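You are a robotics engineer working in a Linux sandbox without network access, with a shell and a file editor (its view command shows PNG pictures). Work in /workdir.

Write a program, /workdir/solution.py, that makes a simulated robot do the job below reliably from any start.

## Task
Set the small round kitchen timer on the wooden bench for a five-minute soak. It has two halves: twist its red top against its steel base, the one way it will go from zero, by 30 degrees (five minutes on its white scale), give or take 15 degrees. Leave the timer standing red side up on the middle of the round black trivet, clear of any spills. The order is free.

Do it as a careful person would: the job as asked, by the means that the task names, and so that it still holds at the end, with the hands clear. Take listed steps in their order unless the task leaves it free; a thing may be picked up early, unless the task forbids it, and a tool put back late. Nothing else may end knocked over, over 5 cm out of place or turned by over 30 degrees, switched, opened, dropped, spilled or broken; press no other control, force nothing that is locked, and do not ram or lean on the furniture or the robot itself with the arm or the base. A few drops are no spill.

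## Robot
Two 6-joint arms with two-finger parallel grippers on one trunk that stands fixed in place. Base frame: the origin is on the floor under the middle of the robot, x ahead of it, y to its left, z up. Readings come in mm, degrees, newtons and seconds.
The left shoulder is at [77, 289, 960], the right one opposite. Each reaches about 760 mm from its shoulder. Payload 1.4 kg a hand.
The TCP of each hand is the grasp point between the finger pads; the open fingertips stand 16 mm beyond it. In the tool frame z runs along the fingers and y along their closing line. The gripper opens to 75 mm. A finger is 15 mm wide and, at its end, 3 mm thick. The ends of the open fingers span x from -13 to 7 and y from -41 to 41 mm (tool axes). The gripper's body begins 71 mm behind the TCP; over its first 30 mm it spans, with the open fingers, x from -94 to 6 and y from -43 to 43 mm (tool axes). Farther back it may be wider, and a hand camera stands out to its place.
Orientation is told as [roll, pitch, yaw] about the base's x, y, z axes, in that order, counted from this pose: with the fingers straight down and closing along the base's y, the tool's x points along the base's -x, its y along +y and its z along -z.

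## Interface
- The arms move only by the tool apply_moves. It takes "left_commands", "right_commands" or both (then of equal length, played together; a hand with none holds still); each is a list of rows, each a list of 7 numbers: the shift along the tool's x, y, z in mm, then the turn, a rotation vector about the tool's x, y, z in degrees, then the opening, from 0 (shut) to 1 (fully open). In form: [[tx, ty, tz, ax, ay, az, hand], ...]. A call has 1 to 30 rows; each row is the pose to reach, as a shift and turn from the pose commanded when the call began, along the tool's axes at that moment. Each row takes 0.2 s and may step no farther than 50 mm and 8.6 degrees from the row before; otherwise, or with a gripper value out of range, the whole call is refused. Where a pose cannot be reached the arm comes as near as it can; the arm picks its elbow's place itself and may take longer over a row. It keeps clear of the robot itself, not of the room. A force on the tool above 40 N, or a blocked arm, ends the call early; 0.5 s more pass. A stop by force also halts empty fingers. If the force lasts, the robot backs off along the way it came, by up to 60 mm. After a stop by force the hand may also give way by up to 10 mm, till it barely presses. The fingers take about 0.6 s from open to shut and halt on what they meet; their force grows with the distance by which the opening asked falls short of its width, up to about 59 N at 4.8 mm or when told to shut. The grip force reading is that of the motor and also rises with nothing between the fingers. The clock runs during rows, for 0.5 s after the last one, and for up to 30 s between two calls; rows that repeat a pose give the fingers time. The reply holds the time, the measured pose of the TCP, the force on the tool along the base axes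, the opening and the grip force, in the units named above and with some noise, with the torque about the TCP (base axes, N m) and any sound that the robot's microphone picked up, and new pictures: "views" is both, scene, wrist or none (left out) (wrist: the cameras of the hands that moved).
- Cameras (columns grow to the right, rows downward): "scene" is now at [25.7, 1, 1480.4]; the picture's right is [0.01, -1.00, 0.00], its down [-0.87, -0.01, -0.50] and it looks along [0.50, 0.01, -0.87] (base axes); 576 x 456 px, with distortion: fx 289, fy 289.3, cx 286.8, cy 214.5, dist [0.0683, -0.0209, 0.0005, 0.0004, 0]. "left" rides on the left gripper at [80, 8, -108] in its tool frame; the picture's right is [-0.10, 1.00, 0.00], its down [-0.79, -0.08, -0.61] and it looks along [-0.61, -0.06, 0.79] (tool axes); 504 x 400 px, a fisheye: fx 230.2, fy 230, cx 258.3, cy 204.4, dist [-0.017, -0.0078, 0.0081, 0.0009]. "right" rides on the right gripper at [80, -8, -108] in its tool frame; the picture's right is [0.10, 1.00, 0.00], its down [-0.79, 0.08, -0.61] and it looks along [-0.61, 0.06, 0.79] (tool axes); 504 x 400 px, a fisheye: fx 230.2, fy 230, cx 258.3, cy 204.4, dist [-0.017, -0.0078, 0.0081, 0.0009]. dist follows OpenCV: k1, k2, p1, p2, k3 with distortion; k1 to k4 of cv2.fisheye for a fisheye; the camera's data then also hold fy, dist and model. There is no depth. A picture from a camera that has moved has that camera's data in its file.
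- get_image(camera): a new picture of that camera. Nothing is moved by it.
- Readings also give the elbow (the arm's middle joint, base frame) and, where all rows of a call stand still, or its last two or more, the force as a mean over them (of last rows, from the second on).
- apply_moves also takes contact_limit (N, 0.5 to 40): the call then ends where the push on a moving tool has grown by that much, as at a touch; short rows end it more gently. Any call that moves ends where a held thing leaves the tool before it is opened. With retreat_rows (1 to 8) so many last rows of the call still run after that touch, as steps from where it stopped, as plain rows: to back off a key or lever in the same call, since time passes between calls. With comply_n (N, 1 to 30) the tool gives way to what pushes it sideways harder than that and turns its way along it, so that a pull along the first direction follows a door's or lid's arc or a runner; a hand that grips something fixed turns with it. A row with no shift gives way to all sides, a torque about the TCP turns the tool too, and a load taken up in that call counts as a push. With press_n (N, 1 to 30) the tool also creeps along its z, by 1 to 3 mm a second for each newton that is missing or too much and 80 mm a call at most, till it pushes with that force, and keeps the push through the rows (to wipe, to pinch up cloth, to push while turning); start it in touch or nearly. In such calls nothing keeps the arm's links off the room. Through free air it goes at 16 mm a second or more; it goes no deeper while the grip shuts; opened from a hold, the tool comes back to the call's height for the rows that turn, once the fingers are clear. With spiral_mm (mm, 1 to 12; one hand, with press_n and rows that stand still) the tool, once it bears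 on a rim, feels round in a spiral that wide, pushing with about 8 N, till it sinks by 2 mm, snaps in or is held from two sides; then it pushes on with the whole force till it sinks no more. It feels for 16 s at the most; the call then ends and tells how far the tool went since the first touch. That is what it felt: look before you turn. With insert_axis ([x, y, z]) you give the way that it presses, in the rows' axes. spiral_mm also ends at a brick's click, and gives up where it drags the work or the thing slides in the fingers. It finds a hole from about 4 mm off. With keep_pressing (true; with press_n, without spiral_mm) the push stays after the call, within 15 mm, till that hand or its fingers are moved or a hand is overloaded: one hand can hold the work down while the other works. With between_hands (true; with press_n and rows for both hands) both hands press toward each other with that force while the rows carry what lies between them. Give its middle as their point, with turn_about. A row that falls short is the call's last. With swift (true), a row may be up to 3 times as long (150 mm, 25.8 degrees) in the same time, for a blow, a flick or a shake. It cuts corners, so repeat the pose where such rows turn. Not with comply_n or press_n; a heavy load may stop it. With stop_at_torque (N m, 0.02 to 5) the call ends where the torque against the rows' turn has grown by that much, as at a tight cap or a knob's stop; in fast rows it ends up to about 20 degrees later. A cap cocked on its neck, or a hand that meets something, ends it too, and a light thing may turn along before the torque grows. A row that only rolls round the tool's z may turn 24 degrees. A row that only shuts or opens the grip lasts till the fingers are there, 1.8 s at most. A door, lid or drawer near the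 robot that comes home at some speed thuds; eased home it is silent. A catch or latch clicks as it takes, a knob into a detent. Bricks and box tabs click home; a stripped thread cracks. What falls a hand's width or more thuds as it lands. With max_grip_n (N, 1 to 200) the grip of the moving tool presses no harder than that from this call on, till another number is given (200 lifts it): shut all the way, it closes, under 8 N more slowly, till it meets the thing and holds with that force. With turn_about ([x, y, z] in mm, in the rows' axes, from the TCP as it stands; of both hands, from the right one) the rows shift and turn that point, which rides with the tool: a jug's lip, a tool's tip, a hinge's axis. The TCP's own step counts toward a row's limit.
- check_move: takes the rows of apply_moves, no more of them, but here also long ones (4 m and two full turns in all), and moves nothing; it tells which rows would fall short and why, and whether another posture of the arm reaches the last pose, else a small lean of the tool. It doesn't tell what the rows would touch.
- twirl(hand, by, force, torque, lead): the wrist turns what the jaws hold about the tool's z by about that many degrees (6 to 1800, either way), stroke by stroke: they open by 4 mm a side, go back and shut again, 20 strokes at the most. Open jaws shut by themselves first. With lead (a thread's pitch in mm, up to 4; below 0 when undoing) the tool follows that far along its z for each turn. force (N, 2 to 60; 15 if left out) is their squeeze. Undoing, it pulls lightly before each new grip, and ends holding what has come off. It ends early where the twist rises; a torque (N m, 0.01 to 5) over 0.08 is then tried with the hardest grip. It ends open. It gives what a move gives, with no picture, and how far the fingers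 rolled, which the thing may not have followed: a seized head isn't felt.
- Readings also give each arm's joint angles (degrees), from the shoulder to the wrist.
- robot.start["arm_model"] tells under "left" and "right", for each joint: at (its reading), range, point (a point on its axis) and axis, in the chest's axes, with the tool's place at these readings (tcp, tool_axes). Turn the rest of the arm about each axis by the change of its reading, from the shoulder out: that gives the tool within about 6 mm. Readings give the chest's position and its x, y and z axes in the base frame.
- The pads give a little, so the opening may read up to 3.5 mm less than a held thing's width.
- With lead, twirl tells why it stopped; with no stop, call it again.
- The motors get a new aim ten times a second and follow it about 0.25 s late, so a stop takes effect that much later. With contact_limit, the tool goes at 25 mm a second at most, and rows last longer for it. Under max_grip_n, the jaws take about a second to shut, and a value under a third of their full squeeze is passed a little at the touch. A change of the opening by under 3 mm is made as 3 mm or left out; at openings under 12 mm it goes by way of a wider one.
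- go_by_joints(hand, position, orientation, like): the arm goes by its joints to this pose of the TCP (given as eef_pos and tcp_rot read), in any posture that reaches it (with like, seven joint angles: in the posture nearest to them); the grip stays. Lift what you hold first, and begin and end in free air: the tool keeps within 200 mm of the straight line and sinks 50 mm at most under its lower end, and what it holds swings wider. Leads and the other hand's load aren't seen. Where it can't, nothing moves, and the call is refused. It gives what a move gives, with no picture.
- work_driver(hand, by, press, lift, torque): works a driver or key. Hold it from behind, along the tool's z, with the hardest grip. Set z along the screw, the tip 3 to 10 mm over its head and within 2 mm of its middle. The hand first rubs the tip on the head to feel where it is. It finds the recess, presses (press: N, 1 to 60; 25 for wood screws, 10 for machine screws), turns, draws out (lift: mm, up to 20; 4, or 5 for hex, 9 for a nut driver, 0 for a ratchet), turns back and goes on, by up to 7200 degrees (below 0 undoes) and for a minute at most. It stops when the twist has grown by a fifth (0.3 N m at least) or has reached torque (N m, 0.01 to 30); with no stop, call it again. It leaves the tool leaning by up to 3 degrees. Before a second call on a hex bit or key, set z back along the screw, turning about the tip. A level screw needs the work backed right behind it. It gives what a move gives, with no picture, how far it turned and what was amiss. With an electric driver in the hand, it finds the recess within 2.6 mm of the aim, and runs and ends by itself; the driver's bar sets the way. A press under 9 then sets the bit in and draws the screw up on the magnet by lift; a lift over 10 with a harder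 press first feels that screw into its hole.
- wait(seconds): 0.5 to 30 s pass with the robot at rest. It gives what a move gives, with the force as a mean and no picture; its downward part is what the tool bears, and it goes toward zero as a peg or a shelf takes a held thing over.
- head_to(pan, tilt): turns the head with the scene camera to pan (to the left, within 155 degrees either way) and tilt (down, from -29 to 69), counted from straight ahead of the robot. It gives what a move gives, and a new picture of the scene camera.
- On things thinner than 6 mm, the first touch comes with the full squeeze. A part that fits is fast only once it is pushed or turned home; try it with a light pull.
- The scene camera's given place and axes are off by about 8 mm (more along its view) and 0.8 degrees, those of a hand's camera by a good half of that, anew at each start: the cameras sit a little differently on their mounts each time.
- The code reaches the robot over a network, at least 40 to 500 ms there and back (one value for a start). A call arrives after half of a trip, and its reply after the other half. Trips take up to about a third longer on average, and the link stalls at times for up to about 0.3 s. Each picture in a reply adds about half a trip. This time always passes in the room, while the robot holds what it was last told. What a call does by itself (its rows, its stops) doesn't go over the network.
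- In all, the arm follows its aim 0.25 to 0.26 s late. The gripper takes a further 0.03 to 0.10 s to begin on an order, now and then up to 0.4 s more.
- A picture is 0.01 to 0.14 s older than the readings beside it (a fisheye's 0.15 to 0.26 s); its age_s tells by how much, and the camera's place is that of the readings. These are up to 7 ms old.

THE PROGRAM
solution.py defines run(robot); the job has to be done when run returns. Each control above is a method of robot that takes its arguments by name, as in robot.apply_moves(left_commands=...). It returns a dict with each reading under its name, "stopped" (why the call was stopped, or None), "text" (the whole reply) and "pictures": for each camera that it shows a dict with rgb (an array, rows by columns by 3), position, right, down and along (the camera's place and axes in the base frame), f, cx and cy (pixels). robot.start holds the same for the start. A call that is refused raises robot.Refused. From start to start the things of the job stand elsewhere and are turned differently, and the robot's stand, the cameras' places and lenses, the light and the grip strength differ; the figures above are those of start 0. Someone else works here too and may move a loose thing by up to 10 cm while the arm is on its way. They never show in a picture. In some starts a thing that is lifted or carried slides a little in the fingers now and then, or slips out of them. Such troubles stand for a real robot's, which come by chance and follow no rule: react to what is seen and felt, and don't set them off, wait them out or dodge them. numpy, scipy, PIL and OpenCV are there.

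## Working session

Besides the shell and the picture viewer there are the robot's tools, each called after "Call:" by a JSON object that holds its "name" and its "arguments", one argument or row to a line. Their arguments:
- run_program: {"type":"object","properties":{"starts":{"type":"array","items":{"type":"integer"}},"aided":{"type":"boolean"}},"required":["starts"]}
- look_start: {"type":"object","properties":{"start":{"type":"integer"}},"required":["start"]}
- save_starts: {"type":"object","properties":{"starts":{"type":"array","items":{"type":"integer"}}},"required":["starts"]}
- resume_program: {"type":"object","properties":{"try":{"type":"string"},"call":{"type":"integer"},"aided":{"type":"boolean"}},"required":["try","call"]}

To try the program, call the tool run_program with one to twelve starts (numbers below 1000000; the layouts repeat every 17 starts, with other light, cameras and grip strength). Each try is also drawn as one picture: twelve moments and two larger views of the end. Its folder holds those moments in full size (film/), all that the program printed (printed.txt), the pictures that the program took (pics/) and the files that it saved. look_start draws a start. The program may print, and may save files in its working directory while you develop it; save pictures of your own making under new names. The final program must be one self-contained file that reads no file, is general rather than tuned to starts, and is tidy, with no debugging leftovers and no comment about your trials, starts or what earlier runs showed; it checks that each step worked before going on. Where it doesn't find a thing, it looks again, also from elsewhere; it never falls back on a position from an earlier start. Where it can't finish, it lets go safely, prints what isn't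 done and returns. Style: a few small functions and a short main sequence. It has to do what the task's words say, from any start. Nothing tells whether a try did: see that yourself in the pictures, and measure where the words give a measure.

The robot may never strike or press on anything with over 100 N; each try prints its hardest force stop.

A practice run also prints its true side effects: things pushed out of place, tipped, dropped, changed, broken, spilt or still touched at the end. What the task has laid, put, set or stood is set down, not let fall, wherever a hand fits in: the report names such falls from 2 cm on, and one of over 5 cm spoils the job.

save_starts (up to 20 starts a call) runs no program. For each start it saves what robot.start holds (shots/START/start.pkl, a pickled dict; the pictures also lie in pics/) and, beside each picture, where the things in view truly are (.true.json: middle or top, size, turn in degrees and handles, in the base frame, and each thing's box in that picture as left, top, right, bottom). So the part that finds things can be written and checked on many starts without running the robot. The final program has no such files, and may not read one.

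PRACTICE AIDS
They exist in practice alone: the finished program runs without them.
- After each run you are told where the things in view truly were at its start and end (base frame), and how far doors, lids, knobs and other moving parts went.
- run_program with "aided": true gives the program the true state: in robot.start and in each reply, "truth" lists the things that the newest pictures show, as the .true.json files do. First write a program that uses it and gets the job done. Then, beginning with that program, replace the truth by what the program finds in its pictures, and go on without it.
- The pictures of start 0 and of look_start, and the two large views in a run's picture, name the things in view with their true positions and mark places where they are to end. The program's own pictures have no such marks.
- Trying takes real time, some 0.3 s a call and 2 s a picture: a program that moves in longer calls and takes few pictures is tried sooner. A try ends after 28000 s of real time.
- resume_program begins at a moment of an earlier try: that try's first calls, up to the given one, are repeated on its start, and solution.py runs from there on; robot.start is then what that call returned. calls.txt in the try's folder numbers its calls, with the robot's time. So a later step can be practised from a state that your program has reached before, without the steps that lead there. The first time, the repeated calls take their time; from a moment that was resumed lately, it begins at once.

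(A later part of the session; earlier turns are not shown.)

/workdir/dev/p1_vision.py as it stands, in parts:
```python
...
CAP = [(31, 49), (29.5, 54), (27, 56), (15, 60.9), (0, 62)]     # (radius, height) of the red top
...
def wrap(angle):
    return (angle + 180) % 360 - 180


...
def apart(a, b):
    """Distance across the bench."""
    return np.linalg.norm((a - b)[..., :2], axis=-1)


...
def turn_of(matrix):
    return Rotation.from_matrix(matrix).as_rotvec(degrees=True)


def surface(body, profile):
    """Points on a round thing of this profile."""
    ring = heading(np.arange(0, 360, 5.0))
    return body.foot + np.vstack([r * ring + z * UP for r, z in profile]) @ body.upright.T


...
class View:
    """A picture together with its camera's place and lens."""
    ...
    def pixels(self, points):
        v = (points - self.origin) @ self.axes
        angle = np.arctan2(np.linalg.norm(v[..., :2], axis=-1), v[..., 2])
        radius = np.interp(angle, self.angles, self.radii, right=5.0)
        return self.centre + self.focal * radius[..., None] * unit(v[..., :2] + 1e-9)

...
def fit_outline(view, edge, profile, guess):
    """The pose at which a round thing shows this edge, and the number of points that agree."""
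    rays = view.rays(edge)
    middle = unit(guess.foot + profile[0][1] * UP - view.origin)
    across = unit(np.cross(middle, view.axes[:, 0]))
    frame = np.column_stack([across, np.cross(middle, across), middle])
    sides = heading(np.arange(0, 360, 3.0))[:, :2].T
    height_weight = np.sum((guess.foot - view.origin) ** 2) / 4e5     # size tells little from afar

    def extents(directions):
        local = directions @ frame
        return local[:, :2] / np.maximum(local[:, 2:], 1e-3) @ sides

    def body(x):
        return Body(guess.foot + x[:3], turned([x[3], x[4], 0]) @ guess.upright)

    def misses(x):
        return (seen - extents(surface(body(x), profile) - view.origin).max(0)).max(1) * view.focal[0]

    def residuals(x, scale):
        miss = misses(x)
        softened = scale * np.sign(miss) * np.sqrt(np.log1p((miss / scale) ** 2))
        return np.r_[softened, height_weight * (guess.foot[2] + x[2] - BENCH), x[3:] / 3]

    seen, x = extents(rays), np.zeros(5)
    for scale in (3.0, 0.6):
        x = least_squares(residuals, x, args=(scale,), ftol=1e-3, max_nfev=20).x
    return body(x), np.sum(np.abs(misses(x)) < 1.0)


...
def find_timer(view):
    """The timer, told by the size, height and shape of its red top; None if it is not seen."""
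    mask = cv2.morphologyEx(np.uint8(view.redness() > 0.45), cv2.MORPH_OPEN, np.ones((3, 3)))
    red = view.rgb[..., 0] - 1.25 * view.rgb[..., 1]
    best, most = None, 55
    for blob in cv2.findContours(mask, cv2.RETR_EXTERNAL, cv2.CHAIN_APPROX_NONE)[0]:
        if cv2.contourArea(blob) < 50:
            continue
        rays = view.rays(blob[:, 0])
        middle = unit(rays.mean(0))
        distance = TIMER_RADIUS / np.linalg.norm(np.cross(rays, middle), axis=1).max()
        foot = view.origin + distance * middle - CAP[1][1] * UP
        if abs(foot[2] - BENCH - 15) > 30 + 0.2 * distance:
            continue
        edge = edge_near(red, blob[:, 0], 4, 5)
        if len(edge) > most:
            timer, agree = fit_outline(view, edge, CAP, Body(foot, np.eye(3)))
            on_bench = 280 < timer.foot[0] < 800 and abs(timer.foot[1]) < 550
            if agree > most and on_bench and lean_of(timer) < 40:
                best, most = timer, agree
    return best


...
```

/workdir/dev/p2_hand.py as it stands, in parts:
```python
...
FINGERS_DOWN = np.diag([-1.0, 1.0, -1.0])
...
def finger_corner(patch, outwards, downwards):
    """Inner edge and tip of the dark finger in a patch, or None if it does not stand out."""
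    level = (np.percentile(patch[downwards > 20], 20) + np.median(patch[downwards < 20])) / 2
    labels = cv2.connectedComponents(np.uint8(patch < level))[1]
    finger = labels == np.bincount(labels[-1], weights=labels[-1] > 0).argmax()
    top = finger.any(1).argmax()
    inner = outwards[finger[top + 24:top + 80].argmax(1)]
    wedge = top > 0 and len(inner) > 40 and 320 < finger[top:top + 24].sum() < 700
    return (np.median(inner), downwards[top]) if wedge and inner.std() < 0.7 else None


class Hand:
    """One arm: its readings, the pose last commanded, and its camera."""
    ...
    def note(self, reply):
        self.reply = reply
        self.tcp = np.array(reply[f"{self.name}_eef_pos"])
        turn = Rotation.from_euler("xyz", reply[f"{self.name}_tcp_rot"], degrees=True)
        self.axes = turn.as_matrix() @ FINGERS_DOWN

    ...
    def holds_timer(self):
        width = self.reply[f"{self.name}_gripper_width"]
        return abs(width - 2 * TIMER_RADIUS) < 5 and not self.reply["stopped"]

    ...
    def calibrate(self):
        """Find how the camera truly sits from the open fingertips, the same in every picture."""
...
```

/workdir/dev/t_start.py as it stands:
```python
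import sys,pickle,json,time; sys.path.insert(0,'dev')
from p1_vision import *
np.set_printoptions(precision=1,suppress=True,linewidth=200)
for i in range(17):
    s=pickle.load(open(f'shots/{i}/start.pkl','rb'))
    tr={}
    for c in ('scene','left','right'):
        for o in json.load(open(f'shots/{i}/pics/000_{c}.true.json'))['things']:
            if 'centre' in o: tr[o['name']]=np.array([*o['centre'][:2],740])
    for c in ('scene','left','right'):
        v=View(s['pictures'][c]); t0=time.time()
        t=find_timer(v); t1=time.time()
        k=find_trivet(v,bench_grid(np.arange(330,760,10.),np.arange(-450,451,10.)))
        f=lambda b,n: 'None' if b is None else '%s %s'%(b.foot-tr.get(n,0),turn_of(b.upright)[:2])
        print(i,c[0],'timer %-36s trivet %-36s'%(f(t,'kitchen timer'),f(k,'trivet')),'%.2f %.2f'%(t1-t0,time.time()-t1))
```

```bash
cd /workdir; python3 dev/t_start.py; ls runs/006_start6 runs/006_start6/pics | head -80; cat shots/0/pics/000_scene.true.json | head -80
```

```text
0 s timer [ 4.3 -4.3 -0. ] [-0.8  1. ]         trivet [ 4.6 -7.5  0.1] [-0.3 -0.8]         0.03 0.13
0 l timer [10.   2.1 -4.7] [ 1.  -0.4]         trivet [11.2  8.9 -0.2] [ 2.3 -0.8]         0.02 0.10
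0 r timer [-12.4  10.9   0.3] [1.4 0.6]        trivet [-9.4  8.5  0.2] [0.6 1.7]           0.03 0.09
1 s timer [ 7.4 -2.  -0. ] [-0.5  1.2]         trivet [ 61.5 322.3   0. ] [ 5.4 10.2]      0.02 0.10
1 l timer [ 38.2 -30.1   4.4] [-1.3 -9.2]      trivet [  6.9 -46.6   0.2] [-3.1 -3.9]      0.02 0.10
1 r timer None                                 trivet [ 4.8 -5.1 -0.9] [-1.5  0.9]         0.03 0.09
2 s timer [-15.5  -9.6  -0. ] [-1.6  4. ]      trivet [-11.8 -10.2  -0. ] [-1.9  1.5]      0.02 0.10
2 l timer [-7.  -9.2 -1.2] [-1.1  1.9]         trivet [ -6.1 -12.8   0.1] [-1.4  1. ]      0.02 0.09
2 r timer None                                 trivet [-11.2   7.3  -4.5] [0.7 2.7]        0.02 0.10
3 s timer None                                 trivet None                                 0.01 0.11
3 l timer [ 7.4 19.  -0.3] [-0.3 -1.1]         trivet [29.8  7.9  0.3] [-1.1 -1.6]         0.01 0.09
3 r timer None                                 trivet [-11.5  24.6   0.5] [1.5 1.4]        0.02 0.09
4 s timer [ 1.2 11.6 -0. ] [-0.4 -0.6]         trivet [-2.3  3.4  0.1] [ 0.7 -2.3]         0.02 0.09
4 l timer [-21.4   7.6  -0.2] [-0.1  4.8]      trivet [ 1.   6.  -5.3] [1.6 3.3]           0.02 0.11
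4 r timer None                                 trivet [2.2 6.9 0.4] [ 1.1 -0.8]            0.00 0.09
5 s timer [-4.5 -3.5 -0. ] [-1.1  1.5]         trivet [111.5 486.8  -0. ] [-5.7  8.7]      0.02 0.10
5 l timer [11.7  0.2 -0.7] [-1.1 -1.2]         trivet [20.6 -6.8  0.6] [-1.  -0.9]         0.01 0.09
5 r timer None                                 trivet [6.9 0.2 1.4] [-0.6 -0.5]            0.01 0.12
6 s timer [ 8.8  6.2 -0. ] [-1.3  0.2]         trivet [133.  355.9   0. ] [-8.6  1.8]      0.02 0.11
6 l timer [-3.9  1.9 -4. ] [0.5 4. ]           trivet [-5.5 11.3 -0.2] [2.4 3.5]           0.02 0.10
6 r timer [27.4 -8.7 -0.4] [ 0.1 -0.4]         trivet [  7.1 -17.9  -1.7] [0.6 0.8]        0.04 0.10
7 s timer [-4. -3. -0.] [-0.8  1.7]            trivet [ 93.1 446.2   0. ] [0.7 3. ]        0.02 0.10
7 l timer [ 13.1 -17.4  -0.1] [-2.7 -1.7]      trivet None                                 0.02 0.09
7 r timer None                                 trivet [-11.4 -20.2  -1.4] [-3.3  5. ]      0.00 0.10
8 s timer [ 4.8 -3.7 -0. ] [-0.6  1. ]         trivet [ 7.6 -5.4  0. ] [-0.  -4.2]         0.02 0.10
8 l timer [8.1 2.2 1. ] [-0.5 -2.3]            trivet [20.  -9.5  1.3] [-0.9 -1.4]         0.01 0.10
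8 r timer None                                 trivet [25.4 20.9  1.3] [ 1.1 -6.4]         0.01 0.10
9 s timer [-10.9  -3.8  -0. ] [-0.7  0.8]      trivet [ 53.2 427.5   0. ] [-4.4  6. ]      0.02 0.10
9 l timer [-3.5 -1.9 -4. ] [-0.1  3.4]         trivet [-3.6  2.8 -0.7] [0.8 2.7]           0.04 0.10
9 r timer [-18.6 -48.7  -1. ] [-6.5  5.2]      trivet [-23.5 -36.5  -2.9] [-3.3  6.4]      0.04 0.11
10 s timer [-16.2 -11.7  -0. ] [-0.5  4.1]      trivet [-14.8  -9.8  -0.1] [-1.4  3.6]      0.02 0.10
10 l timer [-18.7   7.2  -8.2] [2.  3.7]        trivet [-36.7  22.2  -3.2] [5.5 4.5]        0.03 0.13
10 r timer [13.3 37.3  3.1] [ 5.7 -2.9]         trivet [ 3.1 19.2  2.6] [ 2.5 -1.6]         0.01 0.09
11 s timer [ -5.1 -12.7  -0. ] [-0.4  2.8]      trivet [ -7.6 -11.7  -0. ] [1.6 1.5]        0.02 0.10
11 l timer [  2.  -15.7  -0.1] [1.4 2.4]        trivet [  5.8 -26.5  -0. ] [-2.9  1.2]      0.02 0.10
11 r timer None                                 trivet [-4.4  8.2 -6. ] [1.2 1.5]           0.04 0.10
12 s timer [ 7.8 -1.8 -0. ] [-0.4  1.4]         trivet [ 3.9 -4.2  0. ] [ 0.7 -0.7]         0.02 0.10
12 l timer [ 22.7 -17.4  -0. ] [-1. -4.]        trivet [ 12.5 -18.9   2.2] [-0.4 -2.5]      0.02 0.10
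12 r timer None                                 trivet [19.3 14.5  8.2] [ 3.6 -6.5]         0.00 0.11
13 s timer [-1.1 13.2 -0. ] [-0.1  3. ]         trivet [-1.7 13.8 -0. ] [1.5 1.9]           0.02 0.09
13 l timer [-46.5  14.3  -1.1] [4.7 7.2]        trivet None                                 0.04 0.10
13 r timer [-7.3 -5.6 -1.4] [0.  2.9]           trivet [-5.2 -4.7 -5.3] [-0.3  2.8]         0.03 0.09
14 s timer [17.3  5.5 -0. ] [-0.4  0. ]         trivet [ 9.7 -0.4  0. ] [ 0.2 -0.6]         0.02 0.09
14 l timer [-42.3  -0.6  -0.7] [-1.1  7.8]      trivet [-14.7   3.5  -0.1] [-0.5  4.6]      0.03 0.10
14 r timer None                                 trivet [ 3.6 -7.7  0.9] [0.6 0.7]           0.02 0.09
15 s timer [-9.9  5.4 -0. ] [-1.5  2.2]         trivet None                                 0.02 0.10
15 l timer [-0.3 -1.6 -2.1] [0.3 3.6]           trivet [-0.7  4.4 -0.7] [2.  1.3]           0.04 0.10
15 r timer None                                 trivet [ 4.7  2.4 -0.3] [ 0. -0.]           0.02 0.10
16 s timer [21.9  4.3 -0. ] [-0.1 -0.7]         trivet [141.  431.3   0. ] [ 2.1 -2.3]      0.01 0.11
16 l timer [ 25.1 -24.    2.1] [-2.6 -6.4]      trivet None                                 0.04 0.13
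16 r timer [21.7 28.3  0. ] [ 2.2 -0.8]         trivet [4.3 7.2 2.3] [ 1.3 -2.7]            0.04 0.10
runs/006_start6:
calls.txt
film
film.png
log.pkl
pics
printed.txt
solution.py

runs/006_start6/pics:
000_left.json
000_left.png
000_right.json
000_right.png
000_scene.json
000_scene.png
001_left.json
001_left.png
002_right.json
002_right.png
004_scene.json
004_scene.png
005_left.json
005_left.png
006_left.json
006_left.png
008_left.json
008_left.png
009_left.json
009_left.png
010_left.json
010_left.png
012_left.json
012_left.png
013_left.json
013_left.png
014_left.json
014_left.png
016_left.json
016_left.png
017_left.json
017_left.png
021_left.json
021_left.png
023_left.json
023_left.png
024_left.json
024_left.png
025_left.json
025_left.png
027_left.json
027_left.png
028_left.json
028_left.png
029_left.json
029_left.png
031_left.json
031_left.png
032_left.json
032_left.png
036_left.json
036_left.png
037_left.json
037_left.png
039_left.json
039_left.png
040_left.json
040_left.png
041_left.json
041_left.png
043_left.json
043_left.png
044_left.json
044_left.png
046_left.json
046_left.png
047_left.json
047_left.png
051_left.json
051_left.png
{"time_s": 0.0, "things": [{"name": "dial", "centre": [380.0, 21.0, 788.0], "moves": "turns", "axis": [0.0, 0.0, -1.0], "pivot": [380.0, 21.0, 779.0], "now": 0.0, "shut_open": [0.0, 355.0], "box": [271, 216, 295, 240]}, {"name": "kitchen timer", "centre": [380.0, 21.0, 757.0], "size": [62.0, 62.0, 34.0], "yaw": 91.0, "tilt": 0, "foot_top_z": [740.0, 774.0], "box": [272, 234, 294, 245]}, {"name": "trivet", "top": [484.0, -146.0, 758.0], "size": [122.0, 122.0], "yaw": -77.0}, {"name": "trivet", "centre": [484.0, -146.0, 749.0], "size": [180.0, 180.0, 18.0], "yaw": -77.0, "tilt": 0, "foot_top_z": [740.0, 758.0], "box": [311, 176, 373, 230]},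 {"name": "measuring jug", "centre": [730.0, 160.0, 812.0], "size": [173.0, 120.0, 145.0], "yaw": -90.0, "tilt": 0, "foot_top_z": [740.0, 885.0], "handles": [[730.0, 80.0, 820.0]], "box": [231, 92, 252, 149]}]}
```

View /workdir/start0/pics/000_scene.png

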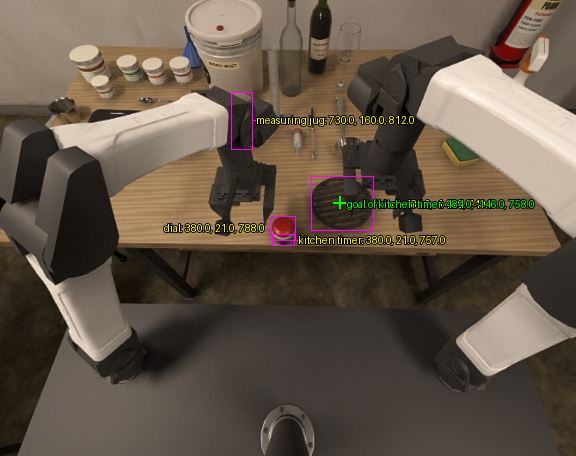

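```bash
cd /workdir; grep -n "None" -B1 runs/006_start6/printed.txt | cut -c1-220 | head -40; python3 - <<'E'
import pickle,cv2,numpy as np
log=pickle.load(open('runs/006_start6/log.pkl','rb'))
ims=[]
for i in (32,33,45,46):
    p=log[i][2]['pictures']['left']['rgb']; ims.append(p)
im=np.vstack([np.hstack(ims[:2]),np.hstack(ims[2:])])
cv2.imwrite('dev/v.png',im[...,::-1])
E
```

```text
1-#1  t2.5 l p[300.2 380.5 997.1] r[0.6 0.7 0.1] lag[ 0.2  0.5 -2.9] F[ 1.8 -0.7 -1.3] w75.1   dial 0.0 base [469.0, 175.0, 757.0] yaw -49.0 tilt 0
2:None
--
66-#32 set_opening t68.6 l p[500.6  95.6 790. ] r[ -1.  -34.6 -12.2] lag[2.3 0.2 5.8] F[-0.1  0.4  2.5] w60.8   dial 5.5 base [500.0, 94.0, 757.0] yaw -59.0 tilt 0
67:       find_timer None
--
69-#33  t72.0 l p[498.6  96.  787.9] r[ -0.5 -33.2 -12.6] lag[ 63.3 -27.9  71.6] F[-7.9  4.  22. ] w60.8   dial 5.2 base [501.0, 94.0, 758.0] yaw -60.0 tilt 1
70:       find_timer None
--
94-#45  t99.3 l p[507.6  92.1 781.5] r[  0.1 -32.1 -13.1] lag[ 86.8 -42.3  87.7] F[-5.2  1.1 25.6] w60.8   dial 17.6 base [513.0, 86.0, 757.0] yaw -46.0 tilt 0
95:       find_timer None
96-#46  t103.5 l p[512.4  91.4 791.2] r[ -1.8 -35.2 -12. ] lag[ 7.7 -5.7  1. ] F[ 1.7 -1.1  0.6] w60.8   dial 16.5 base [512.0, 87.0, 758.0] yaw -47.0 tilt 1
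97:       find_timer None
--
101-       find_timer (array([509.4,  90.6, 736.7]), array([-0.3,  1.9]))
102:       read_dial None
--
122-       find_timer (array([510. ,  89.1, 737.8]), array([-0.4,  1.5]))
123:       read_dial None
--
143-       find_timer (array([510.5,  90.3, 737.7]), array([-0.5,  1.6]))
144:       read_dial None
```

View /workdir/dev/v.png

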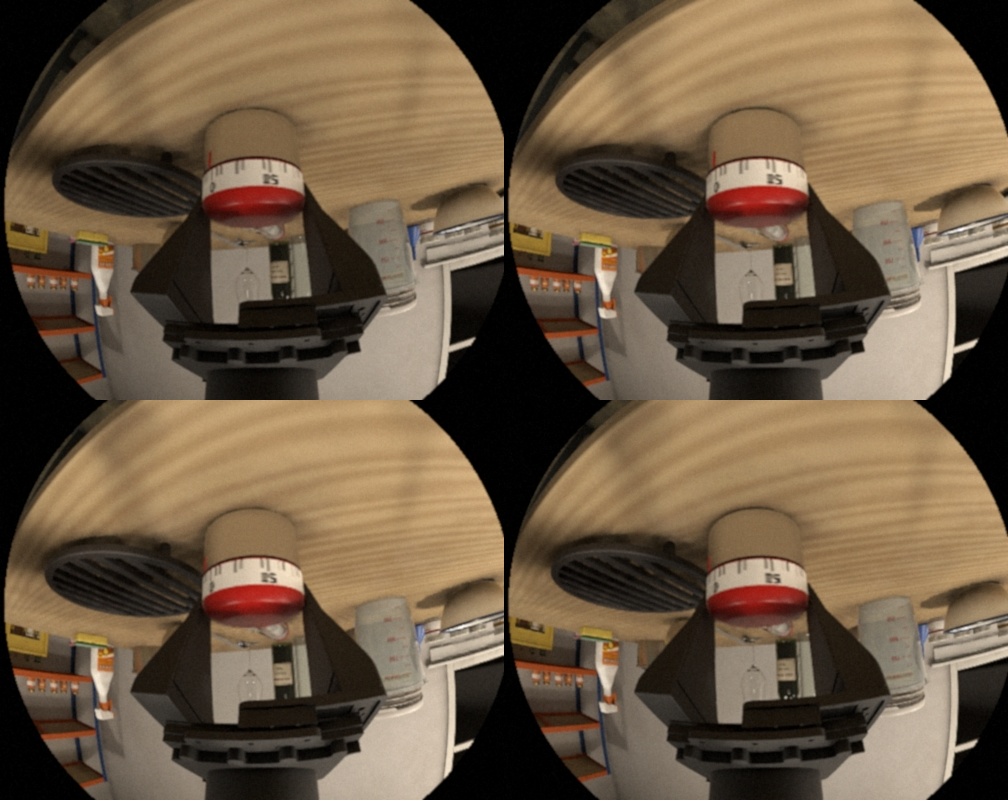

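View /workdir/runs/006_start6/pics/004_scene.png

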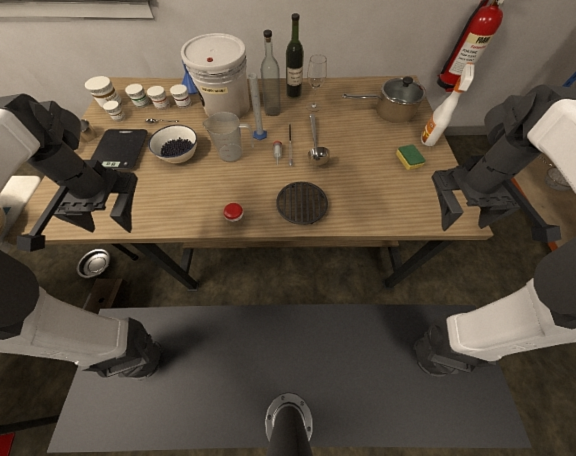

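```bash
cd /workdir; cat > dev/t2.py <<'E'
import sys,pickle,json,time,glob; sys.path.insert(0,'dev')
exec(open('dev/p1_vision.py').read()+open('dev/p2_hand.py').read())
np.set_printoptions(precision=1,suppress=True,linewidth=200)
for i in range(17):
    tr={}
    for c in ('scene','left','right'):
        for o in json.load(open(f'shots/{i}/pics/000_{c}.true.json'))['things']:
            if 'centre' in o: tr[o['name']]=o
    t=np.array(tr['kitchen timer']['centre']); k=np.array(tr['trivet']['centre'])
    L=np.array([60,300,0]);R=np.array([60,-300,0])
    print(i,t[:2],'ptr %4.0f'%wrap(tr['kitchen timer']['yaw']-90),k[:2],'timer r %3.0f %3.0f trivet r %3.0f %3.0f'%(apart(t,L),apart(t,R),apart(k,L),apart(k,R)),tr.get('dial',{}).get('axis'),tr.get('dial',{}).get('shut_open'),tr.get('dial',{}).get('now'))
_f=fit_outline
def fit_outline(*a):
    o=_f(*a); print('   fit',len(a[1]),o[1],o[0].foot,turn_of(o[0].upright)); return o
log=pickle.load(open('runs/006_start6/log.pkl','rb'))
for i in (31,32,33,34,44,45,46):
    tag,kw,rep,ex=log[i]
    if not rep.get('pictures'): continue
    ax=Rotation.from_euler("xyz", rep["left_tcp_rot"], degrees=True).as_matrix()@FINGERS_DOWN
    print(i); find_timer(View(rep['pictures']['left'],ax@ex['shift']))
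print([ (i,l[3].get('shift')) for i,l in enumerate(log[:8])])
E
python3 dev/t2.py
```

```text
0 [380.  21.] ptr    1 [ 484. -146.] timer r 425 453 trivet r 615 451 [0.0, 0.0, -1.0] [0.0, 355.0] 0.0
1 [603. 133.] ptr  107 [551. -78.] timer r 568 695 trivet r 620 539 [0.0, 0.0, -1.0] [0.0, 355.0] 0.0
2 [523.  65.] ptr  167 [ 485. -115.] timer r 519 590 trivet r 594 464 [0.0, 0.0, -1.0] [0.0, 355.0] 0.0
3 [610. 210.] ptr  -25 [535. -89.] timer r 557 750 trivet r 614 520 [0.0, 0.0, -1.0] [0.0, 355.0] 0.0
4 [601. 188.] ptr  104 [434. -11.] timer r 552 729 trivet r 486 473 [0.0, 0.0, -1.0] [0.0, 355.0] 0.0
5 [558. 174.] ptr  100 [ 494. -147.] timer r 514 688 trivet r 623 460 [0.0, 0.0, -1.0] [0.0, 355.0] 0.0
6 [469. 175.] ptr -139 [527. -54.] timer r 428 627 trivet r 586 528 [0.0, 0.0, -1.0] [0.0, 355.0] 0.0
7 [630. 198.] ptr -152 [543. -64.] timer r 579 757 trivet r 605 538 [0.0, 0.0, -1.0] [0.0, 355.0] 0.0
8 [572. 173.] ptr  148 [ 544. -174.] timer r 528 697 trivet r 677 500 [0.0, 0.0, -1.0] [0.0, 355.0] 0.0
9 [402. 188.] ptr   43 [474. -29.] timer r 360 596 trivet r 529 495 [0.0, 0.0, -1.0] [0.0, 355.0] 0.0
10 [424. 128.] ptr  109 [443. -83.] timer r 403 562 trivet r 542 440 [0.0, 0.0, -1.0] [0.0, 355.0] 0.0
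11 [623.  30.] ptr -118 [ 498. -148.] timer r 624 653 trivet r 627 464 [0.0, 0.0, -1.0] [0.0, 355.0] 0.0
12 [572.  48.] ptr -133 [ 484. -170.] timer r 571 619 trivet r 633 443 [0.0, 0.0, -1.0] [0.0, 355.0] 0.0
13 [558. -19.] ptr -115 [ 553. -224.] timer r 591 572 trivet r 719 499 [0.0, 0.0, -1.0] [0.0, 355.0] 0.0
14 [589. 265.] ptr   15 [543. -51.] timer r 530 774 trivet r 597 543 [0.0, 0.0, -1.0] [0.0, 355.0] 0.0
15 [532. 205.] ptr -168 [544.  13.] timer r 481 691 trivet r 563 576 [0.0, 0.0, -1.0] [0.0, 355.0] 0.0
16 [486. 108.] ptr   39 [ 517. -138.] timer r 467 590 trivet r 633 485 [0.0, 0.0, -1.0] [0.0, 355.0] 0.0
31
   fit 78 74 [500.2  95.6 736.4] [-0.2  1.5  0. ]
32
   fit 75 50 [504.2  91.  728.3] [1.1 9.  0. ]
33
   fit 82 51 [496.6  96.3 733.9] [0.8 3.2 0. ]
34
   fit 79 64 [501.2  94.5 733.9] [-0.6  1.7  0. ]
44
   fit 82 67 [497.6  97.3 729.7] [0.3 4.2 0. ]
45
   fit 67 55 [505.7  91.9 726.9] [0.5 3.3 0. ]
46
   fit 75 50 [514.7  84.8 729.6] [-0.3  9.   0. ]
[(0, None), (1, None), (2, array([ 7.7,  7.3, -0.6])), (3, None), (4, None), (5, array([6.5, 4. , 0.5])), (6, array([6.5, 4. , 0.5])), (7, array([6.5, 4. , 0.5]))]
```

```bash
cd /workdir; python3 - <<'E'
import cv2,numpy as np
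ims=[cv2.imread('runs/006_start6/pics/'+n) for n in ('000_left.png','001_left.png','005_left.png','002_right.png')]
cv2.imwrite('dev/v.png',np.vstack([np.hstack(ims[:2]),np.hstack(ims[2:])]))
E
```

```text
(no output)
```

View /workdir/dev/v.png

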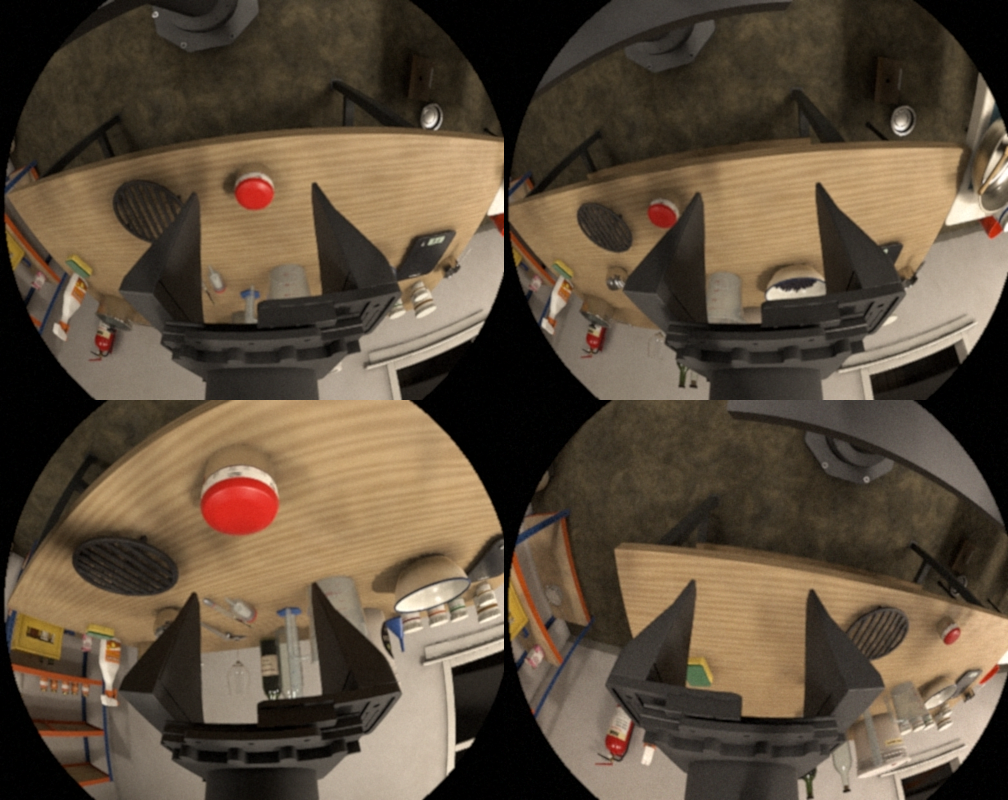

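```bash
cd /workdir; cat > dev/t3.py <<'E'
import sys,pickle,json,time,glob; sys.path.insert(0,'dev')
src=open('dev/p1_vision.py').read()+open('dev/p2_hand.py').read()
src=src.replace("    wedge = top > 0","    if VERB: print('     top',downwards[top],'n',len(inner),'area',finger[top:top + 24].sum(),'std',inner.std(),'inner',np.median(inner),'lev',level)\n    wedge = top > 0")
exec(src)
np.set_printoptions(precision=1,suppress=True,linewidth=200)
class R: pass
VERB=True
log=pickle.load(open('runs/006_start6/log.pkl','rb'))
r=R(); r.start=log[0][2]; h=Hand(r,'left')
for i in (0,1,5):
    h.note(log[i][2]); h.calibrate(); print(i,h.camera_shift)
h=Hand(r,'left'); h.note(log[1][2]); h.calibrate(); print(h.camera_shift)
for i in range(17):
    r.start=pickle.load(open(f'shots/{i}/start.pkl','rb'))
    for n in ('left','right'):
        h=Hand(r,n); VERB=False; h.calibrate(); print(i,n,h.camera_shift)
        if h.camera_shift is None: VERB=True; h.calibrate()
E
python3 dev/t3.py
```

```text
     top -7.5 n 56 area 648 std 7.299945342872682 inner 41.875 lev 77.42052
     top 5.75 n 56 area 466 std 0.17473558741768686 inner 32.75 lev 113.14032
0 None
     top -0.5 n 56 area 1260 std 0.41525056979405306 inner 40.75 lev 91.16136
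     top 5.5 n 56 area 469 std 0.16170330603816815 inner 33.0 lev 118.95938
1 None
     top 5.0 n 56 area 596 std 0.3186574495489808 inner 40.75 lev 104.82962
     top 5.5 n 56 area 460 std 0.19294806058012778 inner 32.75 lev 119.9074
5 [6.1 4.2 0.2]
     top 0.0 n 56 area 1249 std 0.36726721073577023 inner 40.75 lev 87.43658
     top 5.5 n 56 area 471 std 0.15145710226506584 inner 33.0 lev 117.63201
None
0 left None
     top 1.0 n 56 area 1323 std 0.28900863052927706 inner 34.0 lev 75.87632
     top 0.75 n 56 area 482 std 0.2286394290589621 inner 38.0 lev 125.1427
0 right [-2.5  2.4  5.4]
1 left [-6.9  6.3 11.5]
1 right None
     top 1.25 n 56 area 353 std 1.6835448263702275 inner 38.5 lev 58.976196
     top 0.75 n 56 area 503 std 0.44515443175626696 inner 39.25 lev 50.951477
2 left None
     top -14.0 n 56 area 350 std 10.001170809967855 inner 52.75 lev 65.88353
     top -1.5 n 56 area 482 std 0.198648173761491 inner 38.0 lev 107.42798
2 right [ 0.7  2.2 -1.9]
3 left [-1.7  2.5 -2.6]
3 right None
     top -4.75 n 56 area 549 std 0.3302364644447666 inner 36.75 lev 82.1353
     top -7.5 n 56 area 1366 std 0.38090587513752755 inner 45.0 lev 75.41327
4 left [ 10.   -1.5 -10.6]
4 right None
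     top 0.75 n 56 area 453 std 0.22618558108738218 inner 37.5 lev 86.87369
     top -10.25 n 56 area 985 std 0.0 inner 20.0 lev 40.1315
5 left [ 2.7  0.3 -0.6]
5 right None
     top 2.75 n 56 area 550 std 1.086051624637407 inner 20.0 lev 55.2394
     top 4.0 n 56 area 582 std 0.2909330850023414 inner 38.5 lev 53.643906
6 left None
     top -7.5 n 56 area 648 std 7.299945342872682 inner 41.875 lev 77.42052
     top 5.75 n 56 area 466 std 0.17473558741768686 inner 32.75 lev 113.14032
6 right [ 7.7  7.3 -0.6]
7 left [-4.8 -3.   4.6]
7 right None
     top 0.5 n 56 area 355 std 8.799785479760057 inner 46.0 lev 66.48698
     top -2.0 n 56 area 955 std 3.3573535980587392 inner 27.875 lev 63.101357
8 left None
     top -2.0 n 56 area 559 std 5.754012297997824 inner 37.5 lev 66.1759
     top -1.75 n 56 area 528 std 0.22406089448802868 inner 40.25 lev 89.35049
8 right None
     top -0.25 n 56 area 453 std 8.619101058766192 inner 37.5 lev 79.46313
     top -1.0 n 56 area 525 std 0.3543416934461505 inner 39.5 lev 62.13379
9 left [ 3.5 -0.1 -0.2]
9 right None
     top -7.0 n 56 area 840 std 0.0 inner 20.0 lev 72.1024
     top -7.75 n 56 area 565 std 0.3173099222128011 inner 37.0 lev 63.34761
10 left [-2.6 -1.2 -2.6]
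10 right None
     top 0.25 n 56 area 469 std 0.26061641998797186 inner 33.5 lev 91.54018
     top -9.5 n 56 area 482 std 3.8040089243696142 inner 22.5 lev 51.073296
11 left [ 5.9  1.7 -5.3]
11 right None
     top -18.0 n 56 area 1110 std 0.0 inner 20.0 lev 76.476944
     top -1.25 n 56 area 556 std 0.31310528116248176 inner 37.75 lev 82.79373
12 left [ 1.3  5.9 -2.1]
12 right None
     top 1.25 n 56 area 478 std 0.2444782423230905 inner 39.75 lev 90.558716
     top -12.0 n 56 area 476 std 0.0 inner 20.0 lev 60.337387
13 left [-2.1  4.4  3.1]
13 right None
     top 2.75 n 56 area 482 std 0.2555194289509676 inner 40.625 lev 104.80769
     top -12.25 n 56 area 573 std 3.3323552986941074 inner 20.0 lev 56.086037
14 left [ 1.3 -0.9 -1.5]
14 right None
     top 6.25 n 56 area 448 std 4.742676954408508 inner 20.0 lev 84.6366
     top 6.0 n 56 area 566 std 0.42330751685569046 inner 40.0 lev 62.71124
15 left None
     top -2.5 n 56 area 1270 std 5.46151306873837 inner 34.0 lev 70.004944
     top 5.5 n 56 area 467 std 0.2105326093312785 inner 35.75 lev 103.75267
15 right None
     top 2.25 n 56 area 412 std 0.18276329902195285 inner 40.5 lev 72.88594
     top 2.75 n 56 area 422 std 5.058144069574475 inner 35.25 lev 65.92882
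16 left [-7.3  4.   6.1]
16 right [ 19.1 -14.3 -30.5]
```

```bash
cd /workdir; python3 - <<'E'
import cv2,numpy as np
ims=[cv2.resize(cv2.imread(n)[120:300,140:380],None,fx=2,fy=2,interpolation=cv2.INTER_CUBIC) for n in ('shots/16/pics/000_right.png','shots/0/pics/000_left.png','shots/4/pics/000_left.png','shots/1/pics/000_left.png')]
cv2.imwrite('dev/v.png',np.vstack([np.hstack(ims[:2]),np.hstack(ims[2:])]))
E
```

```text
(no output)
```

View /workdir/dev/v.png

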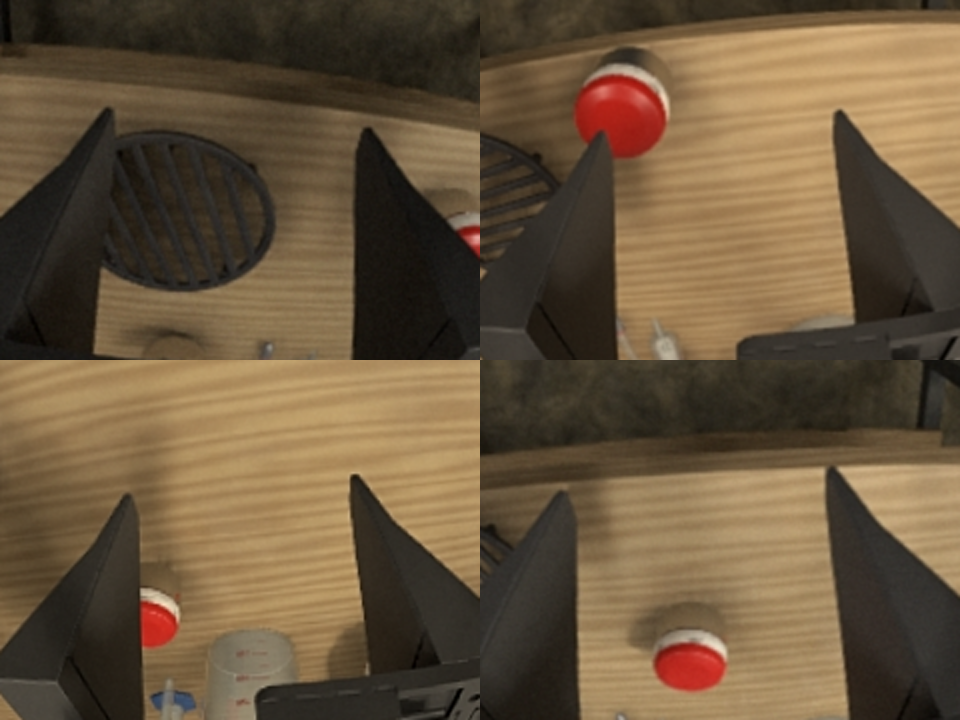

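```bash
cd /workdir; cat > dev/t4.py <<'E'
import sys,pickle,json,time,glob; sys.path.insert(0,'dev')
exec(open('dev/p1_vision.py').read()+open('dev/p2_hand.py').read())
np.set_printoptions(precision=1,suppress=True,linewidth=200)
_f=fit_outline; last={}
def fit_outline(*a):
    o=_f(*a); last['e']=a[1]; last['b']=o[0]; print('   fit',len(a[1]),o[1],o[0].foot,turn_of(o[0].upright)); return o
log=pickle.load(open(sys.argv[1]+'/log.pkl','rb')); ims=[]
for i in map(int,sys.argv[2:]):
    tag,kw,rep,ex=log[i]; n=ex['hand']
    ax=Rotation.from_euler("xyz", rep[n+"_tcp_rot"], degrees=True).as_matrix()@FINGERS_DOWN
    v=View(rep['pictures'][n],ax@ex['shift']); print(i); find_timer(v)
    c=last['e'].mean(0).astype(int); x0,y0=c[0]-80,c[1]-70; S=3
    im=cv2.resize(rep['pictures'][n]['rgb'][y0:y0+120,x0:x0+160,::-1].copy(),None,fx=S,fy=S,interpolation=cv2.INTER_CUBIC)
    P=lambda p:((p-[x0,y0]+.5)*S-.5).round().astype(np.int32)
    cv2.polylines(im,[cv2.convexHull(P(v.pixels(surface(last['b'],CAP))))],True,(255,255,0),1)
    for p in P(last['e']): cv2.circle(im,tuple(map(int,p)),1,(0,255,0),-1)
    ims.append(im)
while len(ims)%2: ims.append(ims[0]*0)
cv2.imwrite('dev/v.png',np.vstack([np.hstack(ims[k:k+2]) for k in range(0,len(ims),2)]))
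E
python3 dev/t4.py runs/006_start6 31 32 33 45
```

```text
31
   fit 78 74 [500.2  95.6 736.4] [-0.2  1.5  0. ]
32
   fit 75 50 [504.2  91.  728.3] [1.1 9.  0. ]
33
   fit 82 51 [496.6  96.3 733.9] [0.8 3.2 0. ]
45
   fit 67 55 [505.7  91.9 726.9] [0.5 3.3 0. ]
```

View /workdir/dev/v.png

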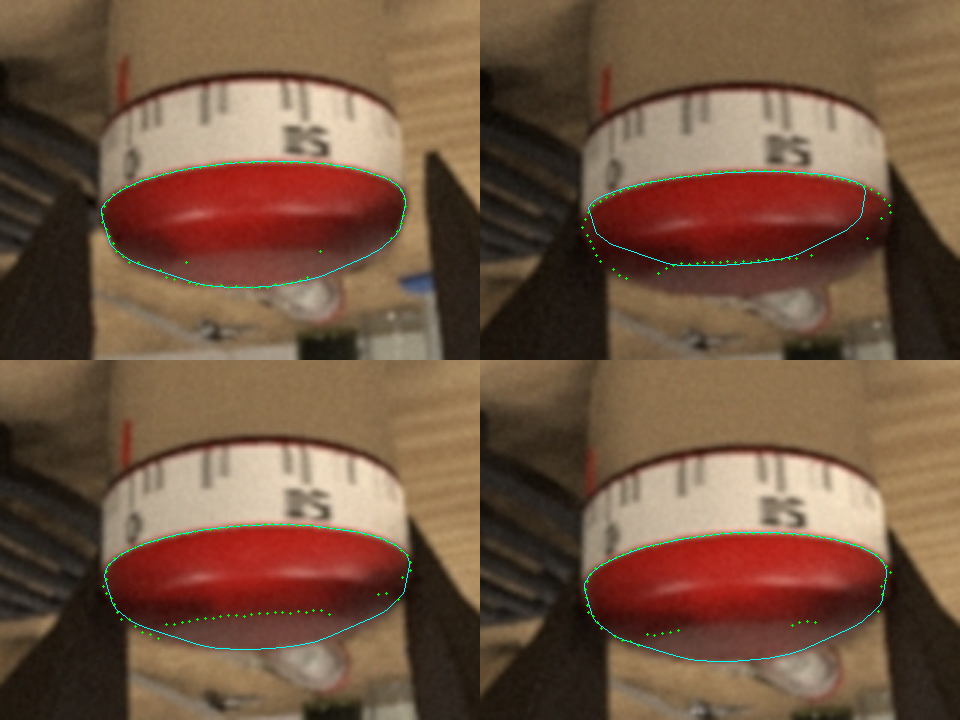

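```bash
cd /workdir; cat > dev/t5.py <<'E'
import sys,pickle,json,time,glob; sys.path.insert(0,'dev')
base=open('dev/p1_vision.py').read()+open('dev/p2_hand.py').read()
import numpy as np
np.set_printoptions(precision=1,suppress=True,linewidth=220)
def make(a,b,first=(3.0,0.6)):
    s=base.replace("        softened = scale *","        scale = scale*np.where(miss>0,%g,%g)\n        softened = scale *"%(a,b)).replace("(3.0, 0.6)",str(first)).replace("None, 55","None, 40")
    s=s.replace("best, most = timer, agree","best, most = timer, agree; AG[0]=agree")
    g={'AG':[0]}; exec(s,g); return g
V=[make(1,1),make(1,0.3),make(1,1,(1.5,0.6)),make(1,0.15,(3.,1.))]
log=pickle.load(open(sys.argv[1]+'/log.pkl','rb'))
for i,(tag,kw,rep,ex) in enumerate(log):
    if not rep.get('pictures') or ex.get('shift') is None or i<5: continue
    n=ex['hand']; line='%d w%2.0f t%3.0f '%(i,rep[n+'_gripper_width'],rep[n+'_tcp_rot'][1])
    for g in V:
        ax=g['Rotation'].from_euler("xyz", rep[n+"_tcp_rot"], degrees=True).as_matrix()@g['FINGERS_DOWN']
        t=g['find_timer'](g['View'](rep['pictures'][n],ax@ex['shift']))
        line+='| %-36s'%('None' if t is None else '%s%s%d'%(t.foot+t.upright[:,2]*54,g['turn_of'](t.upright)[:2].round().astype(int),g['AG'][0]))
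    print(line)
E
python3 dev/t5.py runs/006_start6
```

```text
5 w75 t-15 | [493.  112.4 790.6][0 1]79          | [492.7 112.5 790.9][0 1]79          | [493.  112.4 790.6][0 1]79          | [492.6 112.6 791. ][0 1]79          
6 w75 t-14 | [498.8  96.8 793. ][0 1]90          | [498.5  96.9 793.4][0 1]90          | [498.8  96.8 793. ][0 1]90          | [498.4  96.9 793.6][0 1]90          
7 w75 t-14 | [499.   97.2 793.1][0 0]90          | [498.6  97.2 793.5][0 0]90          | [499.   97.2 793.1][0 0]90          | [498.5  97.2 793.6][0 0]90          
8 w75 t-15 | [499.   96.8 793.9][0 1]90          | [498.7  96.9 794.3][0 1]90          | [499.   96.8 793.9][0 1]90          | [498.6  96.9 794.5][0 1]87          
9 w75 t-15 | [499.   96.7 793.7][0 1]85          | [498.5  96.7 794.3][0 1]82          | [499.   96.7 793.7][0 1]85          | [498.2  96.8 794.6][0 1]79          
10 w61 t-15 | [498.9  96.7 793.8][0 1]85          | [498.3  96.8 794.4][1 1]79          | [498.9  96.7 793.8][0 1]85          | [498.2  96.8 794.6][1 1]79          
11 w61 t-14 | [498.3  97.2 792.3][1 2]85          | [497.6  97.3 793. ][1 2]81          | [498.3  97.2 792.3][1 2]85          | [497.3  97.4 793.3][1 2]78          
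12 w61 t-14 | [497.9  97.  792.2][0 2]84          | [497.2  97.6 793.1][1 2]79          | [497.9  97.  792.2][0 2]84          | [497.   97.8 793.4][1 2]76          
13 w61 t-14 | [499.1  96.8 794.2][0 1]82          | [498.6  97.2 795.1][0 1]72          | [499.1  96.8 794.2][0 1]82          | [498.6  97.2 795.2][0 1]70          
16 w75 t-30 | [498.8  96.9 791.5][0 1]90          | [498.5  97.  791.8][0 1]90          | [498.8  96.9 791.5][0 1]90          | [498.5  97.  791.8][0 1]90          
17 w75 t-25 | [499.3  99.3 791.7][-1  2]90        | [499.2  99.4 791.9][-1  1]90        | [499.3  99.3 791.7][-1  2]90        | [499.2  99.4 792. ][-1  1]90        
18 w75 t-24 | [499.2  99.  792.1][-1  2]89        | [499.1  99.2 792.5][-1  2]88        | [499.2  99.  792.1][-1  2]89        | [499.   99.2 792.6][-1  1]85        
19 w75 t-24 | [499.7  98.3 792.1][0 2]86          | [499.5  98.6 792.5][-1  2]86        | [499.7  98.3 792.1][0 2]86          | [499.4  98.7 792.5][-1  2]86        
20 w75 t-24 | [500.   98.2 792.6][-1  2]89        | [499.7  98.5 792.9][-1  2]89        | [500.   98.2 792.6][-1  2]89        | [499.6  98.5 793. ][-1  1]88        
21 w61 t-24 | [500.1  98.2 792.2][-1  1]87        | [499.7  98.7 792.7][-1  1]82        | [500.1  98.2 792.2][-1  1]87        | [499.5  98.9 792.9][-1  1]79        
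22 w61 t-23 | [498.6  98.2 790.7][0 2]86          | [498.2  98.6 791.1][0 2]82          | [498.6  98.2 790.7][0 2]85          | [498.1  98.7 791.3][0 2]80          
23 w61 t-23 | [500.2  98.2 790.6][0 2]77          | [499.3  98.5 791.3][0 2]72          | [500.2  98.2 790.6][0 2]77          | [499.1  98.6 791.5][0 2]70          
24 w61 t-24 | [501.1  98.2 792.9][0 1]78          | [500.5  98.4 793.5][0 1]71          | [501.1  98.2 792.9][0 1]78          | [500.3  98.4 793.6][-1  1]69        
27 w75 t-30 | [500.2  98.4 791.6][0 2]89          | [499.9  98.5 792.1][-1  1]87        | [500.2  98.4 791.6][0 2]89          | [499.9  98.5 792.2][-1  1]83        
28 w75 t-33 | [500.3  96.2 791.1][0 1]90          | [499.8  96.4 791.5][0 1]90          | [500.3  96.2 791.1][0 1]90          | [499.7  96.4 791.6][0 1]90          
29 w75 t-35 | [500.2  95.8 790.6][0 1]83          | [499.8  95.9 791. ][0 1]82          | [500.2  95.8 790.6][0 1]83          | [499.7  95.9 791. ][0 1]81          
30 w75 t-35 | [500.8  95.9 790.7][0 1]79          | [499.8  96.4 791.4][0 1]70          | [500.8  95.9 790.7][0 1]79          | [499.2  96.6 791.7][0 1]65          
31 w75 t-35 | [501.6  95.8 790.4][0 1]74          | [500.8  96.  790.7][0 2]73          | [501.6  95.8 790.4][0 1]74          | [500.3  96.  790.9][0 2]70          
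32 w61 t-35 | [512.6  90.  781.6][1 9]50          | [500.   96.  791.2][0 1]50          | [514.4  90.  781. ][1 9]52          | [499.9  96.  791.2][0 1]50          
33 w61 t-33 | [499.6  95.6 787.8][1 3]51          | [497.9  96.  789.1][0 2]51          | [502.2  94.1 785.6][1 5]45          | [497.8  96.  789.2][0 2]51          
34 w61 t-34 | [502.8  95.1 787.9][-1  2]64        | [501.1  96.6 788.8][0 2]58          | [502.8  95.  787.9][-1  2]64        | [501.   96.9 789. ][0 2]56          
35 w61 t-35 | [504.   94.8 791.2][-1  1]66        | [503.1  95.6 791.7][-1  1]63        | [504.   94.8 791.2][-1  1]66        | [502.9  95.8 791.8][-1  1]61        
38 w75 t-31 | [503.2  94.9 790.9][0 1]90          | [502.9  95.1 791.3][0 1]90          | [503.2  94.9 790.9][0 1]90          | [502.8  95.1 791.3][0 1]90          
39 w75 t-34 | [503.6  97.2 790.4][-1  2]89        | [503.4  97.4 790.7][-1  2]89        | [503.6  97.2 790.4][-1  2]89        | [503.3  97.5 790.8][-1  2]89        
40 w75 t-34 | [503.9  96.8 790.5][-1  2]88        | [503.5  97.1 790.8][-1  2]89        | [503.9  96.8 790.5][-1  2]88        | [503.4  97.2 790.9][-1  2]88        
41 w75 t-34 | [504.4  96.6 790.6][-1  1]86        | [503.4  97.5 791.4][-1  1]75        | [504.4  96.6 790.6][-1  1]86        | [503.3  97.6 791.5][-1  1]73        
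42 w75 t-34 | [504.8  96.3 790.9][-1  1]75        | [503.3  97.8 791.8][-1  1]64        | [504.8  96.3 790.9][-1  1]75        | [503.2  97.9 791.8][-1  1]64        
43 w61 t-34 | [504.3  96.8 791.3][-1  2]66        | [503.8  97.3 791.6][-1  2]65        | [504.3  96.8 791.3][-1  2]66        | [503.7  97.4 791.6][-1  2]64        
44 w61 t-31 | [501.5  97.  783.5][0 4]67          | [500.9  97.7 784. ][0 4]65          | [501.5  97.  783.5][0 4]67          | [500.8  97.8 784. ][0 4]65          
45 w61 t-32 | [508.9  91.4 780.8][1 3]55          | [507.5  92.  781.6][1 3]55          | [508.9  91.4 780.8][1 3]55          | [507.3  92.1 781.8][1 3]54          
46 w61 t-35 | [523.1  85.1 782.9][0 9]50          | [511.9  91.3 792. ][-2  1]48        | [523.1  85.1 782.9][0 9]50          | [511.8  91.4 792. ][-2  1]47        
49 w75 t-31 | [511.2  90.9 790.7][0 2]89          | [510.9  91.  791.2][-1  1]84        | [511.2  90.9 790.7][0 2]89          | [510.8  91.1 791.3][-1  1]82        
50 w75 t-23 | [510.8  89.9 792.6][0 2]88          | [510.6  89.9 792.8][0 1]88          | [510.8  89.9 792.6][0 2]88          | [510.6  89.9 792.9][0 1]88          
51 w75 t-23 | [511.3  88.7 792.5][0 1]90          | [511.   88.8 792.9][0 1]89          | [511.3  88.7 792.5][0 1]90          | [510.9  88.9 793. ][0 1]88          
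52 w75 t-23 | [511.5  88.  792.8][0 1]84          | [511.   88.2 793.1][0 1]83          | [511.5  88.  792.8][0 1]84          | [510.9  88.2 793.2][0 1]83          
53 w61 t-23 | [512.3  89.  792.2][0 1]80          | [511.1  89.5 793. ][0 1]73          | [512.3  89.  792.2][0 1]80          | [511.   89.6 793.1][0 1]73          
54 w61 t-21 | [509.6  89.5 790.3][1 2]79          | [508.9  89.8 790.9][1 2]77          | [509.6  89.5 790.3][1 2]79          | [508.8  89.8 791. ][1 2]74          
55 w61 t-21 | [509.3  90.6 790.2][0 2]87          | [508.8  91.2 790.8][0 2]82          | [509.3  90.6 790.2][0 2]87          | [508.7  91.3 790.9][0 2]79          
56 w61 t-23 | [511.8  89.2 793.4][-1  1]85        | [511.   89.9 794.2][-1  1]78        | [511.8  89.2 793.4][-1  1]85        | [510.8  90.2 794.4][-1  1]76        
59 w75 t-30 | [511.5  89.4 791.8][0 2]88          | [511.2  89.6 792.4][-1  1]80        | [511.5  89.4 791.8][0 2]87          | [511.1  89.6 792.5][-1  1]75        
60 w75 t-15 | [511.6  91.8 793.7][-1  1]90        | [511.4  92.  794. ][-1  1]90        | [511.6  91.8 793.7][-1  1]90        | [511.4  92.  794.1][-1  1]90        
61 w75 t-16 | [512.   92.  794.2][-1  2]88        | [511.7  92.3 794.7][-1  2]82        | [512.   92.  794.2][-1  2]88        | [511.7  92.3 794.8][-1  2]80        
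62 w75 t-16 | [512.8  91.8 794. ][0 2]87          | [512.5  92.  794.4][0 2]84          | [512.8  91.8 794. ][0 2]87          | [512.4  92.1 794.6][0 2]81          
63 w60 t-16 | [512.5  92.  794.1][0 2]86          | [512.   92.5 794.8][0 2]83          | [512.5  92.  794.1][0 2]86          | [511.9  92.5 794.9][0 2]81          
64 w60 t-14 | [511.1  91.5 792. ][0 3]87          | [510.8  91.9 792.6][0 2]80          | [511.1  91.5 792. ][0 3]87          | [510.8  91.9 792.7][0 2]77          
65 w60 t-14 | [511.4  91.2 791.9][0 2]86          | [510.8  91.5 792.7][0 2]77          | [511.4  91.2 791.9][0 2]86          | [510.7  91.5 792.8][0 2]75          
66 w60 t-15 | [513.   91.2 794.2][0 1]83          | [512.3  91.5 795. ][0 1]79          | [513.   91.2 794.3][0 1]83          | [512.2  91.6 795.3][0 1]75          
69 w74 t-30 | [512.   90.8 791.7][-1  2]90        | [511.8  90.9 791.9][-1  1]90        | [512.   90.8 791.7][-1  2]90        | [511.8  90.9 792. ][-1  1]89        
```

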